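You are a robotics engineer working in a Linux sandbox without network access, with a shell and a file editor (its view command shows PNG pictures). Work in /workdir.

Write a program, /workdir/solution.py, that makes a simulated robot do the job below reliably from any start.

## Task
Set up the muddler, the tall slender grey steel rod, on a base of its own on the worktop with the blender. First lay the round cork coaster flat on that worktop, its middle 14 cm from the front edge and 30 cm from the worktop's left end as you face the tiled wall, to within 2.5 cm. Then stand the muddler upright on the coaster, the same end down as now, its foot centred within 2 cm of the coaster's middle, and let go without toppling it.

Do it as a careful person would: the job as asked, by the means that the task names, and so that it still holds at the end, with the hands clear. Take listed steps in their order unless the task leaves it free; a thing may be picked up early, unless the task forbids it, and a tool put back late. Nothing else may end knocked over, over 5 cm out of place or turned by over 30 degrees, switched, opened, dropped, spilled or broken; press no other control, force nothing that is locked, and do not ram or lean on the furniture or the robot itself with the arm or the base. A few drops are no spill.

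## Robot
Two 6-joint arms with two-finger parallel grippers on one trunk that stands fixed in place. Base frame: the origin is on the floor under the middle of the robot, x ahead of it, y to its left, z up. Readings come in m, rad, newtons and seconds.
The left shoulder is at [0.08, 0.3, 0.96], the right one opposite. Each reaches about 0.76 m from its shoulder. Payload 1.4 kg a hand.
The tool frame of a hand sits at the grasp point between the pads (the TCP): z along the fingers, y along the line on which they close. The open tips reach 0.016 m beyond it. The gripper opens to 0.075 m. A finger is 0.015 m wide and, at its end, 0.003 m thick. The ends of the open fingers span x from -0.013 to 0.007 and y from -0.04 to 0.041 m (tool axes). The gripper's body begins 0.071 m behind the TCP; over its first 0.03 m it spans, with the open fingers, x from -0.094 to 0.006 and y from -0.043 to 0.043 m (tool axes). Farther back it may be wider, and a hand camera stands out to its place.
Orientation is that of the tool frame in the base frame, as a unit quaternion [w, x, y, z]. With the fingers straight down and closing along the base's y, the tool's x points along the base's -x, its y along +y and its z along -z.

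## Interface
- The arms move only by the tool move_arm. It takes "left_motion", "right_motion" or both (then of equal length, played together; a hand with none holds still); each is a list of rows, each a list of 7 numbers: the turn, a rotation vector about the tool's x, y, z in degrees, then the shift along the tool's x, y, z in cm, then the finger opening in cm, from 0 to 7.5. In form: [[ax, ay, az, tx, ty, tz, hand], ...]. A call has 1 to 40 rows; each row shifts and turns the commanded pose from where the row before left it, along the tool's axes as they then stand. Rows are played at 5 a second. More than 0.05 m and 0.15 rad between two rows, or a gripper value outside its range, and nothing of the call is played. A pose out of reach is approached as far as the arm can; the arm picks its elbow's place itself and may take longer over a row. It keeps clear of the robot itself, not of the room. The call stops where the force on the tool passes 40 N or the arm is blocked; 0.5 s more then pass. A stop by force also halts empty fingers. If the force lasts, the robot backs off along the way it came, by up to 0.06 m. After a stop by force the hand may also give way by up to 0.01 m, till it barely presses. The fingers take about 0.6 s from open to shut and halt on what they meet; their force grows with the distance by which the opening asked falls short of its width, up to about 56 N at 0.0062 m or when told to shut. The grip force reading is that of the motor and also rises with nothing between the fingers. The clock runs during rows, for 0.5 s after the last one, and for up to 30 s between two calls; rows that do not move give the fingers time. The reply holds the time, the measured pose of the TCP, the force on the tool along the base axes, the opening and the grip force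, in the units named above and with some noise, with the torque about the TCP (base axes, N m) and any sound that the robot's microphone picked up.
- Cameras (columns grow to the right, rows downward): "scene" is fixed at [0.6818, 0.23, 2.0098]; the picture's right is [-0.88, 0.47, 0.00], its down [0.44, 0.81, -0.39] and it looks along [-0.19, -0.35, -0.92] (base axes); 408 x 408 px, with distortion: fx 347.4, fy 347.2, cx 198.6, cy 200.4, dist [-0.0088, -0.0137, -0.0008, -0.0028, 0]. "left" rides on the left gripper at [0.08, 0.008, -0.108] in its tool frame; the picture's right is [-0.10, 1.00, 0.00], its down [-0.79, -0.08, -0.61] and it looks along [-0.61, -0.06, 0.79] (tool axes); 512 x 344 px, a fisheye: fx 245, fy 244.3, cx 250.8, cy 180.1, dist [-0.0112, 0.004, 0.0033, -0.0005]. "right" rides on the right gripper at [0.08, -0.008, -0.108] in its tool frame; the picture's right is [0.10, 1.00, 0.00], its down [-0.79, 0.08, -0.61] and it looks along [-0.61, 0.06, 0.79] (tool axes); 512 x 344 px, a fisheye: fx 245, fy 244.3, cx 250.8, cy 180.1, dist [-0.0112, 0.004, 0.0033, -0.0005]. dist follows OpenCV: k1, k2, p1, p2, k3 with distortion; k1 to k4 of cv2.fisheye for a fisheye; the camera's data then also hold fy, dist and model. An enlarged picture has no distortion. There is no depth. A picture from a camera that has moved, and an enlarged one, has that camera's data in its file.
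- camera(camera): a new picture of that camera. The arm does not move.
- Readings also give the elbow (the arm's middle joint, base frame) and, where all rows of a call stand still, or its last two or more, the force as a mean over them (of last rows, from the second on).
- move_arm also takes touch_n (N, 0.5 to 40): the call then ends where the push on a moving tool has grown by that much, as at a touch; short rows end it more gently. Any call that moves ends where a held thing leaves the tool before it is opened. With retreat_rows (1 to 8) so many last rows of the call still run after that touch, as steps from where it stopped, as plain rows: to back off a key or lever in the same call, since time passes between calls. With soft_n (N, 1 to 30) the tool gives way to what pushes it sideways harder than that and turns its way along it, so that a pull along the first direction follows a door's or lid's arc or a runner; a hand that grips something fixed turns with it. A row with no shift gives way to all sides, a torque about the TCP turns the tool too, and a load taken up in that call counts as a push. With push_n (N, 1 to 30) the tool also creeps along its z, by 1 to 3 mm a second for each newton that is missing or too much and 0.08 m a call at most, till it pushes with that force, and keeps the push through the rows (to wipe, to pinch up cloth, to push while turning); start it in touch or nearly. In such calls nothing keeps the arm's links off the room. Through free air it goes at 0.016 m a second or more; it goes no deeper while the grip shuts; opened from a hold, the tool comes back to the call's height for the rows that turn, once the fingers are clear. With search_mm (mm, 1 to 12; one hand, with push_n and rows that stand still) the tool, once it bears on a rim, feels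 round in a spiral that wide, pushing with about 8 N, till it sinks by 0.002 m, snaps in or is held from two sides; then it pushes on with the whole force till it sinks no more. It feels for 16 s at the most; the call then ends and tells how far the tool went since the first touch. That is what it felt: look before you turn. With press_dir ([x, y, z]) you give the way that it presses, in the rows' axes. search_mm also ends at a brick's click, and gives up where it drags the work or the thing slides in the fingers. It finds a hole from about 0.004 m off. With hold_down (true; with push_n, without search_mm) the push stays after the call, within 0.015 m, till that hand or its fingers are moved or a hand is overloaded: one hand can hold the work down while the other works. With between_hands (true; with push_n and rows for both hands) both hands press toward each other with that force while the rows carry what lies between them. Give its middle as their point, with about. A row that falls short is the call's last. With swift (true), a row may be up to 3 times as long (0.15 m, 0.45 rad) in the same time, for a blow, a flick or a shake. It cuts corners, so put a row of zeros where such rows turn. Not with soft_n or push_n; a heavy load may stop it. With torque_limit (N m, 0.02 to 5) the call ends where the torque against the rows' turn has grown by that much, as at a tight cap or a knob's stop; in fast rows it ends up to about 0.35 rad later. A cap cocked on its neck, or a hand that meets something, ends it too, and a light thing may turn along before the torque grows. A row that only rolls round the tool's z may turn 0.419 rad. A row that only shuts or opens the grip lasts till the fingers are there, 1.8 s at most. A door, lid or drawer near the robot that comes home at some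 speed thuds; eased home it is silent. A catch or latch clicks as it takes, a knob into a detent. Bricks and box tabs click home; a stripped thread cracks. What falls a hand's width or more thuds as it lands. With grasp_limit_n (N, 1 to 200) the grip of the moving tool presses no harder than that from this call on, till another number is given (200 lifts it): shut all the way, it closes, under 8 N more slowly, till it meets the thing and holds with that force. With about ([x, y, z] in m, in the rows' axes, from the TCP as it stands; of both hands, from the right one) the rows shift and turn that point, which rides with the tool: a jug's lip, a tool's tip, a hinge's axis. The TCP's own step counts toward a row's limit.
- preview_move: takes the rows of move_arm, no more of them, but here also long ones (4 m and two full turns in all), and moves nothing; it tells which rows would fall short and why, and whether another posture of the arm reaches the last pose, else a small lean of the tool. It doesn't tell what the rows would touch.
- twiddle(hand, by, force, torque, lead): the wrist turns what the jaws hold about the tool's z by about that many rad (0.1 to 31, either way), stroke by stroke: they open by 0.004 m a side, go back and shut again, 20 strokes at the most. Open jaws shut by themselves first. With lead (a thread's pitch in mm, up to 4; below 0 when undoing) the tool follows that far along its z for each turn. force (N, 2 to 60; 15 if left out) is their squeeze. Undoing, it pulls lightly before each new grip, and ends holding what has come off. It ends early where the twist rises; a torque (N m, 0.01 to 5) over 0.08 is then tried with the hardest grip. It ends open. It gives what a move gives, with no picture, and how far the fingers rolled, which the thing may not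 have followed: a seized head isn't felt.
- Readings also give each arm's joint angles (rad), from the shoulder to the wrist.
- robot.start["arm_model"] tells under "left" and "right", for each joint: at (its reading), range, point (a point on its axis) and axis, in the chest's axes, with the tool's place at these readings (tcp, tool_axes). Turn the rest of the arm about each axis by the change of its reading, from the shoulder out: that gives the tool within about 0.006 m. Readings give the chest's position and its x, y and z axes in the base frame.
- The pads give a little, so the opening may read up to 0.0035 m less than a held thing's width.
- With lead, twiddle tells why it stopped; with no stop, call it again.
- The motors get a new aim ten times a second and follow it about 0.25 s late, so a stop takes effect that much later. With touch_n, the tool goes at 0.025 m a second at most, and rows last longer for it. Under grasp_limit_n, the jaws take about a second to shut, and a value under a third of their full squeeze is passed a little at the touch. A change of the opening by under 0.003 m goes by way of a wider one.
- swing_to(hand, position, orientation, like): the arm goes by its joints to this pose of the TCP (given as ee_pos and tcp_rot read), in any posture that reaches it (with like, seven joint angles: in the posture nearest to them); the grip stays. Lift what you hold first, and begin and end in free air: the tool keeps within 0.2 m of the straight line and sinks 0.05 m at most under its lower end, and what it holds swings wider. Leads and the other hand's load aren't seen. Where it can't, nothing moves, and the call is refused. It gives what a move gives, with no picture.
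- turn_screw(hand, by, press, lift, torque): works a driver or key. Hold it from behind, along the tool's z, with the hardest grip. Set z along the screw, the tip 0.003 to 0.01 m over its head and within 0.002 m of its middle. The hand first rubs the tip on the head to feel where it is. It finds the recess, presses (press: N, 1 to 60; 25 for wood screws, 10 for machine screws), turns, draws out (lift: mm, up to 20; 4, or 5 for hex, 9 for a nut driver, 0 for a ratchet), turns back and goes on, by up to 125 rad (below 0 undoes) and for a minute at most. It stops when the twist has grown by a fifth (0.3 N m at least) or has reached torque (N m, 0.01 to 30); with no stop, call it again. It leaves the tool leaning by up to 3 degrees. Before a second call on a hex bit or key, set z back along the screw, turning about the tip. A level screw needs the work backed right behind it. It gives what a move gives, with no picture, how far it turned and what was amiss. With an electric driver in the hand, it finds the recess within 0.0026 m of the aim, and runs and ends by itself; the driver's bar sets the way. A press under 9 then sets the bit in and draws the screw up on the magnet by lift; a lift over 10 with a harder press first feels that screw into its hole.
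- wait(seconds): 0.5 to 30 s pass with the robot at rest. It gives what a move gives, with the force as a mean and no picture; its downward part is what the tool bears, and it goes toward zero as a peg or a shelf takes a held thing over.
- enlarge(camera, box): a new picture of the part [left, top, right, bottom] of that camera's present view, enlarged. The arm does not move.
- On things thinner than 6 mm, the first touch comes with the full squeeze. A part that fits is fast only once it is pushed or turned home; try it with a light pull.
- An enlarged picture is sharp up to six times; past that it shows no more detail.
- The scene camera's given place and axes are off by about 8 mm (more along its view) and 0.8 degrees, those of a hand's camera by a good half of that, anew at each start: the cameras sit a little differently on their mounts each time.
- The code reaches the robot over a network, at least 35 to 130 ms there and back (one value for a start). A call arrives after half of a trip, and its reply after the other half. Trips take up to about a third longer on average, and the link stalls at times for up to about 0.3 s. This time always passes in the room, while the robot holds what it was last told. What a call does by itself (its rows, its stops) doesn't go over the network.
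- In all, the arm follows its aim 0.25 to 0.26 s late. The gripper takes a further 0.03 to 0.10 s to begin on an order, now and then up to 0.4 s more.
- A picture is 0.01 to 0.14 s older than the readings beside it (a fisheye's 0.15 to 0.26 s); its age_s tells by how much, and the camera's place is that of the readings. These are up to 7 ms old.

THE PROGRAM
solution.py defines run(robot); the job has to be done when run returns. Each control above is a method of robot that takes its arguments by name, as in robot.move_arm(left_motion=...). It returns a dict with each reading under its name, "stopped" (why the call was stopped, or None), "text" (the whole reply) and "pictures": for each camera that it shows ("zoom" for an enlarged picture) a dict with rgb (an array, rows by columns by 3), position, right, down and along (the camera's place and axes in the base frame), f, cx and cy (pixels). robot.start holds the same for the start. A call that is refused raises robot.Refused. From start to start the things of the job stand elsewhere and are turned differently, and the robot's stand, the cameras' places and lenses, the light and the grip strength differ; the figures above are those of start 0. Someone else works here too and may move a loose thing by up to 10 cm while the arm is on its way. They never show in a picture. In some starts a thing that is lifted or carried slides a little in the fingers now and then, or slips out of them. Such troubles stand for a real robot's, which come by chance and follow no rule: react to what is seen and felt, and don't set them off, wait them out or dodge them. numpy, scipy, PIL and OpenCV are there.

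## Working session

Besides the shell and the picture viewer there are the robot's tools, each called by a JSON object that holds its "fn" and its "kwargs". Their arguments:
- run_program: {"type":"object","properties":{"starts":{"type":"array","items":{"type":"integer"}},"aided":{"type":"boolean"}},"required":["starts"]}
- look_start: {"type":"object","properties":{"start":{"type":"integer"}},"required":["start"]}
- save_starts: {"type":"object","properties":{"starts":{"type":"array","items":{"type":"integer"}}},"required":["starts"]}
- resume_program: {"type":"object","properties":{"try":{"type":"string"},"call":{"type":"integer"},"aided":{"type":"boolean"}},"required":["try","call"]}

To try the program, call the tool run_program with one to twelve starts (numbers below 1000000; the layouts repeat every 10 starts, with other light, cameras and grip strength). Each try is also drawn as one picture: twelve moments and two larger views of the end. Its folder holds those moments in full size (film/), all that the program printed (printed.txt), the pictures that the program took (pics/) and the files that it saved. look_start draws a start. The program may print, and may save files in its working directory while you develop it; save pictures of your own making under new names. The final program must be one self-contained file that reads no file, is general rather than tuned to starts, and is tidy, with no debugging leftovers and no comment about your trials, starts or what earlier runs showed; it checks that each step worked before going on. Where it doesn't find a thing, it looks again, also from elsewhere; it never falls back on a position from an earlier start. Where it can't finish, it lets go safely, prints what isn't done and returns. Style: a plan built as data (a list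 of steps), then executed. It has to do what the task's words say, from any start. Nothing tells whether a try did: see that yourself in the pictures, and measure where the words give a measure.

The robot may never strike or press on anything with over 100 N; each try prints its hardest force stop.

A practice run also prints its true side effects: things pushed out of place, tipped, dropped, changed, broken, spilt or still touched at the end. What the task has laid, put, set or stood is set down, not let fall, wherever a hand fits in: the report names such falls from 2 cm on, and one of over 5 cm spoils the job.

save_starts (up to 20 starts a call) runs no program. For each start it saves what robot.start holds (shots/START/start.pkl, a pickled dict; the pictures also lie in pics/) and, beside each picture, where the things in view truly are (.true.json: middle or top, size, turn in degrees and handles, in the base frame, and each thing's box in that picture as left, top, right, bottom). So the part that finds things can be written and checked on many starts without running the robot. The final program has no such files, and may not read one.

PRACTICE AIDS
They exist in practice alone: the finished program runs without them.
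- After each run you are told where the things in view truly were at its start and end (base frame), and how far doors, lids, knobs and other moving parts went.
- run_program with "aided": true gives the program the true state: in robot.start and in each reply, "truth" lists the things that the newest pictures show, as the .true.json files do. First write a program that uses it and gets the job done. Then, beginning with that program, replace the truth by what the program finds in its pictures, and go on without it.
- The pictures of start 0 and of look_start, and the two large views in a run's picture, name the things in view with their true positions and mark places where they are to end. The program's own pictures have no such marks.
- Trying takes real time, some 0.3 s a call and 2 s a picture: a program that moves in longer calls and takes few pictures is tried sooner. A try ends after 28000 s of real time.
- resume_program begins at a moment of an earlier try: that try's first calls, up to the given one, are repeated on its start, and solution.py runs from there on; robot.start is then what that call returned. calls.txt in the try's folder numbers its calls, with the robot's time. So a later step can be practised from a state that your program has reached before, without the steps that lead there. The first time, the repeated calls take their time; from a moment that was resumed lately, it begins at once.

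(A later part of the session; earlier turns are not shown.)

{"fn": "run_program", "kwargs": {"starts": [40020,40131,40242,40353,40464,40575,40686,40797,40808,40919]}}

```text
start 40020: the program ran to its end; ended at 227 s after 236 calls; force stops 0; side effects: none; picture: runs/031_start40020/film.png
truly, at the start (base frame, m): coaster middle [0.455, 0.157, 0.913], turned -144.0 degrees; left back bar worktop top [0.688, -0.073, 0.91], turned -90.0 degrees; steel muddler middle [0.635, -0.365, 1.012], turned 38.0 degrees; sponge middle [0.49, -0.23, 0.926]; blender speed dial middle [0.619, 0.004, 0.995], turned to 0.0 degrees (shut 0.0, open 120.0); blender middle [0.71, 0.02, 0.985], turned -80.0 degrees
truly, at the end (base frame, m): coaster middle [0.519, -0.071, 0.913], turned -144.0 degrees; left back bar worktop top [0.688, -0.073, 0.91], turned -90.0 degrees; steel muddler middle [0.52, -0.07, 1.018], turned 70.0 degrees; sponge middle [0.49, -0.23, 0.926]; blender speed dial middle [0.619, 0.004, 0.995], turned to 0.0 degrees (shut 0.0, open 120.0)
truly, parts that move: blender speed dial turns from 0 (shut) to 120 (open) degrees: 0 at the start, 0 to 0 on the way, 0 at the end; back bar cupboard door turns from 0 (shut) to 94 (open) degrees: 0 at the start, 0 to 0 on the way, 0 at the end; tap spout turns from 0 (shut) to 60 (open) degrees: 0 at the start, 0 to 0 on the way, 0 at the end
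Looking for the coaster again: the coaster has been moved
Done: the muddler stands on the coaster.

start 40131: the program ran to its end; ended at 165 s after 178 calls; force stops 0; side effects: none; picture: runs/031_start40131/film.png
truly, at the start (base frame, m): coaster middle [0.448, 0.203, 0.913], turned 39.0 degrees; left back bar worktop top [0.688, 0.027, 0.91], turned -90.0 degrees; steel muddler middle [0.643, -0.172, 1.012], turned -110.0 degrees; sponge middle [0.49, -0.13, 0.926]; blender speed dial middle [0.619, 0.104, 0.995], turned to 0.0 degrees (shut 0.0, open 120.0)
truly, at the end (base frame, m): coaster middle [0.518, 0.031, 0.913], turned 31.0 degrees; left back bar worktop top [0.688, 0.027, 0.91], turned -90.0 degrees; steel muddler middle [0.524, 0.032, 1.018], turned -89.0 degrees; sponge middle [0.49, -0.13, 0.926]; blender speed dial middle [0.619, 0.104, 0.995], turned to 0.0 degrees (shut 0.0, open 120.0)
truly, parts that move: blender speed dial turns from 0 (shut) to 120 (open) degrees: 0 at the start, 0 to 0 on the way, 0 at the end; back bar cupboard door turns from 0 (shut) to 94 (open) degrees: 0 at the start, 0 to 0 on the way, 0 at the end
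Done: the muddler stands on the coaster.

start 40242: the program ran to its end; ended at 196 s after 212 calls; force stops 0; side effects: none; picture: runs/031_start40242/film.png
truly, at the start (base frame, m): coaster middle [0.448, 0.124, 0.913], turned 1.0 degrees; left back bar worktop top [0.688, -0.073, 0.91], turned -90.0 degrees; steel muddler middle [0.615, -0.331, 1.012], turned 26.0 degrees; sponge middle [0.49, -0.23, 0.926]; blender speed dial middle [0.619, 0.004, 0.995], turned to 0.0 degrees (shut 0.0, open 120.0); blender middle [0.71, 0.02, 0.985], turned -80.0 degrees
truly, at the end (base frame, m): coaster middle [0.517, -0.073, 0.913], turned 8.0 degrees; left back bar worktop top [0.688, -0.073, 0.91], turned -90.0 degrees; steel muddler middle [0.514, -0.076, 1.018], turned 58.0 degrees; sponge middle [0.49, -0.23, 0.926]; blender speed dial middle [0.619, 0.004, 0.995], turned to 0.0 degrees (shut 0.0, open 120.0)
truly, parts that move: blender speed dial turns from 0 (shut) to 120 (open) degrees: 0 at the start, 0 to 0 on the way, 0 at the end; back bar cupboard door turns from 0 (shut) to 94 (open) degrees: 0 at the start, 0 to 0 on the way, 0 at the end; tap spout turns from 0 (shut) to 60 (open) degrees: 0 at the start, 0 to 0 on the way, 0 at the end
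Done: the muddler stands on the coaster.

start 40353: the program ran to its end; ended at 188 s after 207 calls; force stops 0; side effects: none; picture: runs/031_start40353/film.png
truly, at the start (base frame, m): coaster middle [0.377, 0.234, 0.913], turned 180.0 degrees; left back bar worktop top [0.638, -0.023, 0.91], turned -90.0 degrees; steel muddler middle [0.683, -0.154, 1.012], turned 130.0 degrees; blender speed dial middle [0.569, 0.054, 0.995], turned to 0.0 degrees (shut 0.0, open 120.0); sponge middle [0.44, -0.18, 0.926]; blender middle [0.66, 0.07, 0.985], turned -80.0 degrees; blender jug middle [0.664, 0.045, 1.163], turned -80.0 degrees
truly, at the end (base frame, m): coaster middle [0.47, -0.015, 0.913], turned 173.0 degrees; left back bar worktop top [0.638, -0.023, 0.91], turned -90.0 degrees; steel muddler middle [0.473, -0.011, 1.018], turned 154.0 degrees; sponge middle [0.44, -0.18, 0.926]; blender speed dial middle [0.569, 0.054, 0.995], turned to 0.0 degrees (shut 0.0, open 120.0); blender jug middle [0.664, 0.045, 1.163], turned -80.0 degrees; blender middle [0.66, 0.07, 0.985], turned -80.0 degrees
truly, parts that move: blender speed dial turns from 0 (shut) to 120 (open) degrees: 0 at the start, 0 to 0 on the way, 0 at the end; back bar cupboard door turns from 0 (shut) to 94 (open) degrees: 0 at the start, 0 to 0 on the way, 0 at the end
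Looking for the coaster again: the coaster has been moved
Done: the muddler stands on the coaster.

start 40464: the program ran to its end; ended at 209 s after 222 calls; force stops 0; side effects: none; picture: runs/031_start40464/film.png
truly, at the start (base frame, m): coaster middle [0.489, 0.075, 0.913], turned 91.0 degrees; steel muddler middle [0.642, -0.353, 1.012], turned -130.0 degrees; sponge middle [0.49, -0.28, 0.926]; blender speed dial middle [0.619, -0.046, 0.995], turned to 0.0 degrees (shut 0.0, open 120.0); back bar cupboard door middle [0.427, -0.098, 0.515], turned to 0.0 degrees (shut 0.0, open 94.0)
truly, at the end (base frame, m): coaster middle [0.511, -0.116, 0.913], turned 87.0 degrees; left back bar worktop top [0.688, -0.123, 0.91], turned -90.0 degrees; steel muddler middle [0.509, -0.116, 1.018], turned -103.0 degrees; sponge middle [0.49, -0.28, 0.926]; blender speed dial middle [0.619, -0.046, 0.995], turned to 0.0 degrees (shut 0.0, open 120.0)
truly, parts that move: blender speed dial turns from 0 (shut) to 120 (open) degrees: 0 at the start, 0 to 0 on the way, 0 at the end; back bar cupboard door turns from 0 (shut) to 94 (open) degrees: 0 at the start, 0 to 0 on the way, 0 at the end; tap spout turns from 0 (shut) to 60 (open) degrees: 0 at the start, 0 to 0 on the way, 0 at the end
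Done: the muddler stands on the coaster.

start 40575: the program ran to its end; ended at 216 s after 219 calls; force stops 0; side effects: none; picture: runs/031_start40575/film.png
truly, at the start (base frame, m): coaster middle [0.536, 0.185, 0.913], turned -41.0 degrees; left back bar worktop top [0.738, -0.023, 0.91], turned -90.0 degrees; steel muddler middle [0.707, -0.119, 1.012], turned -36.0 degrees; sponge middle [0.54, -0.18, 0.926]; blender speed dial middle [0.669, 0.054, 0.995], turned to 0.0 degrees (shut 0.0, open 120.0)
truly, at the end (base frame, m): coaster middle [0.567, -0.016, 0.913], turned -48.0 degrees; left back bar worktop top [0.738, -0.023, 0.91], turned -90.0 degrees; steel muddler middle [0.567, -0.019, 1.018], turned -23.0 degrees; sponge middle [0.54, -0.18, 0.926]; blender speed dial middle [0.669, 0.054, 0.995], turned to 0.0 degrees (shut 0.0, open 120.0)
truly, parts that move: blender speed dial turns from 0 (shut) to 120 (open) degrees: 0 at the start, 0 to 0 on the way, 0 at the end; back bar cupboard door turns from 0 (shut) to 94 (open) degrees: 0 at the start, 0 to 0 on the way, 0 at the end
Done: the muddler stands on the coaster.

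start 40686: the program ran to its end; ended at 185 s after 208 calls; force stops 0; side effects: none; picture: runs/031_start40686/film.png
truly, at the start (base frame, m): coaster middle [0.416, 0.167, 0.913], turned 107.0 degrees; left back bar worktop top [0.638, -0.073, 0.91], turned -90.0 degrees; steel muddler middle [0.615, -0.369, 1.012], turned 63.0 degrees; sponge middle [0.44, -0.23, 0.926]; blender speed dial middle [0.569, 0.004, 0.995], turned to 0.0 degrees (shut 0.0, open 120.0)
truly, at the end (base frame, m): coaster middle [0.47, -0.07, 0.913], turned 110.0 degrees; left back bar worktop top [0.638, -0.073, 0.91], turned -90.0 degrees; steel muddler middle [0.471, -0.074, 1.018], turned 98.0 degrees; sponge middle [0.44, -0.23, 0.926]; blender speed dial middle [0.569, 0.004, 0.995], turned to 0.0 degrees (shut 0.0, open 120.0)
truly, parts that move: blender speed dial turns from 0 (shut) to 120 (open) degrees: 0 at the start, 0 to 0 on the way, 0 at the end; back bar cupboard door turns from 0 (shut) to 94 (open) degrees: 0 at the start, 0 to 0 on the way, 0 at the end; tap spout turns from 0 (shut) to 60 (open) degrees: 0 at the start, 0 to 0 on the way, 0 at the end
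Done: the muddler stands on the coaster.

start 40797: the program ran to its end; ended at 161 s after 170 calls; force stops 0; side effects: none; picture: runs/031_start40797/film.png
truly, at the start (base frame, m): coaster middle [0.453, -0.029, 0.913], turned -23.0 degrees; left back bar worktop top [0.688, -0.073, 0.91], turned -90.0 degrees; steel muddler middle [0.675, -0.155, 1.012], turned -126.0 degrees; sponge middle [0.49, -0.23, 0.926]; blender speed dial middle [0.619, 0.004, 0.995], turned to 0.0 degrees (shut 0.0, open 120.0); blender middle [0.71, 0.02, 0.985], turned -80.0 degrees
truly, at the end (base frame, m): coaster middle [0.511, -0.069, 0.913], turned -27.0 degrees; left back bar worktop top [0.688, -0.073, 0.91], turned -90.0 degrees; steel muddler middle [0.51, -0.073, 1.018], turned -107.0 degrees; sponge middle [0.49, -0.23, 0.926]; blender speed dial middle [0.619, 0.004, 0.995], turned to 0.0 degrees (shut 0.0, open 120.0)
truly, parts that move: blender speed dial turns from 0 (shut) to 120 (open) degrees: 0 at the start, 0 to 0 on the way, 0 at the end; back bar cupboard door turns from 0 (shut) to 94 (open) degrees: 0 at the start, 0 to 0 on the way, 0 at the end
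Done: the muddler stands on the coaster.

start 40808: the program ran to its end; ended at 187 s after 203 calls; force stops 0; side effects: none; picture: runs/031_start40808/film.png
truly, at the start (base frame, m): coaster middle [0.565, 0.207, 0.913], turned 100.0 degrees; left back bar worktop top [0.738, -0.023, 0.91], turned -90.0 degrees; steel muddler middle [0.716, -0.307, 1.012], turned 160.0 degrees; sponge middle [0.54, -0.18, 0.926]; blender speed dial middle [0.669, 0.054, 0.995], turned to 0.0 degrees (shut 0.0, open 120.0)
truly, at the end (base frame, m): coaster middle [0.574, -0.025, 0.913], turned 95.0 degrees; left back bar worktop top [0.738, -0.023, 0.91], turned -90.0 degrees; steel muddler middle [0.581, -0.024, 1.018], turned -170.0 degrees; sponge middle [0.54, -0.18, 0.926]
truly, parts that move: blender speed dial turns from 0 (shut) to 120 (open) degrees: 0 at the start, 0 to 0 on the way, 0 at the end; back bar cupboard door turns from 0 (shut) to 94 (open) degrees: 0 at the start, 0 to 0 on the way, 0 at the end; tap spout turns from 0 (shut) to 60 (open) degrees: 0 at the start, 0 to 0 on the way, 0 at the end
Done: the muddler stands on the coaster.

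start 40919: the program ran to its end; ended at 164 s after 166 calls; force stops 0; side effects: none; picture: runs/031_start40919/film.png
truly, at the start (base frame, m): coaster middle [0.489, 0.008, 0.913], turned 151.0 degrees; left back bar worktop top [0.688, -0.073, 0.91], turned -90.0 degrees; steel muddler middle [0.623, -0.263, 1.012], turned 103.0 degrees; sponge middle [0.49, -0.23, 0.926]; blender speed dial middle [0.619, 0.004, 0.995], turned to 0.0 degrees (shut 0.0, open 120.0); blender middle [0.71, 0.02, 0.985], turned -80.0 degrees
truly, at the end (base frame, m): coaster middle [0.517, -0.067, 0.913], turned 154.0 degrees; left back bar worktop top [0.688, -0.073, 0.91], turned -90.0 degrees; steel muddler middle [0.514, -0.069, 1.018], turned 125.0 degrees; sponge middle [0.49, -0.23, 0.926]; blender speed dial middle [0.619, 0.004, 0.995], turned to 0.0 degrees (shut 0.0, open 120.0)
truly, parts that move: blender speed dial turns from 0 (shut) to 120 (open) degrees: 0 at the start, 0 to 0 on the way, 0 at the end; back bar cupboard door turns from 0 (shut) to 94 (open) degrees: 0 at the start, 0 to 0 on the way, 0 at the end
Done: the muddler stands on the coaster.
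```

```bash
cd /workdir && cmp solution.py runs/031_start40919/solution.py && echo same; python - <<'EOF'
import cv2,glob,numpy as np
T=[]
for r in sorted(glob.glob('runs/031_*')):
    im=cv2.imread(r+'/film.png'); 
    t=cv2.resize(im[400:600,1020:1220],(250,250),interpolation=cv2.INTER_CUBIC)
    cv2.putText(t,r.split('start')[1],(4,16),0,0.55,(255,255,255),2); T.append(t)
cv2.imwrite('dev/a.png',np.vstack([np.hstack(T[:5]),np.hstack(T[5:])]))
EOF
```

```text
same
```

View /workdir/dev/a.png

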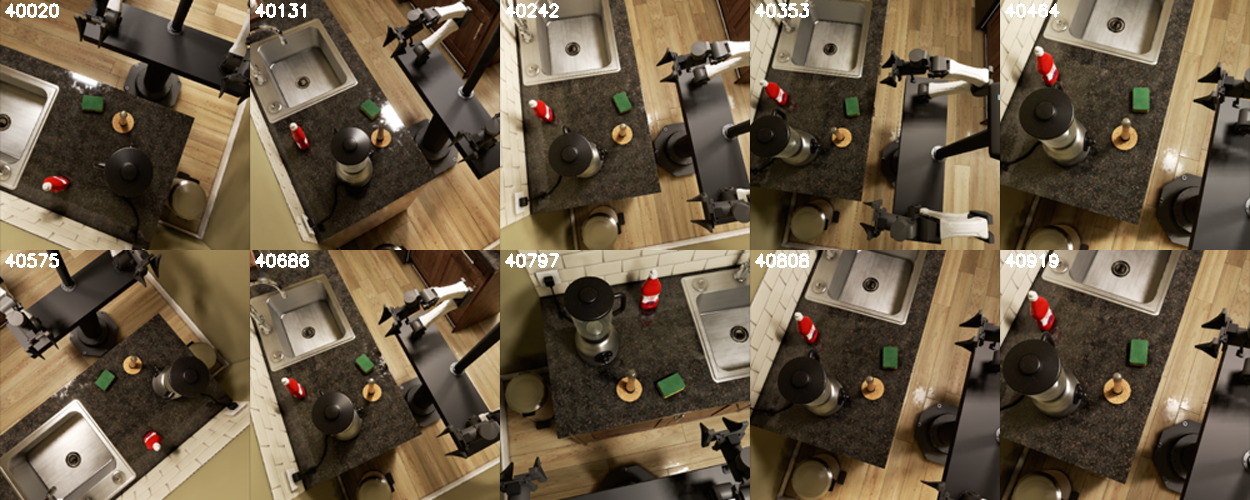

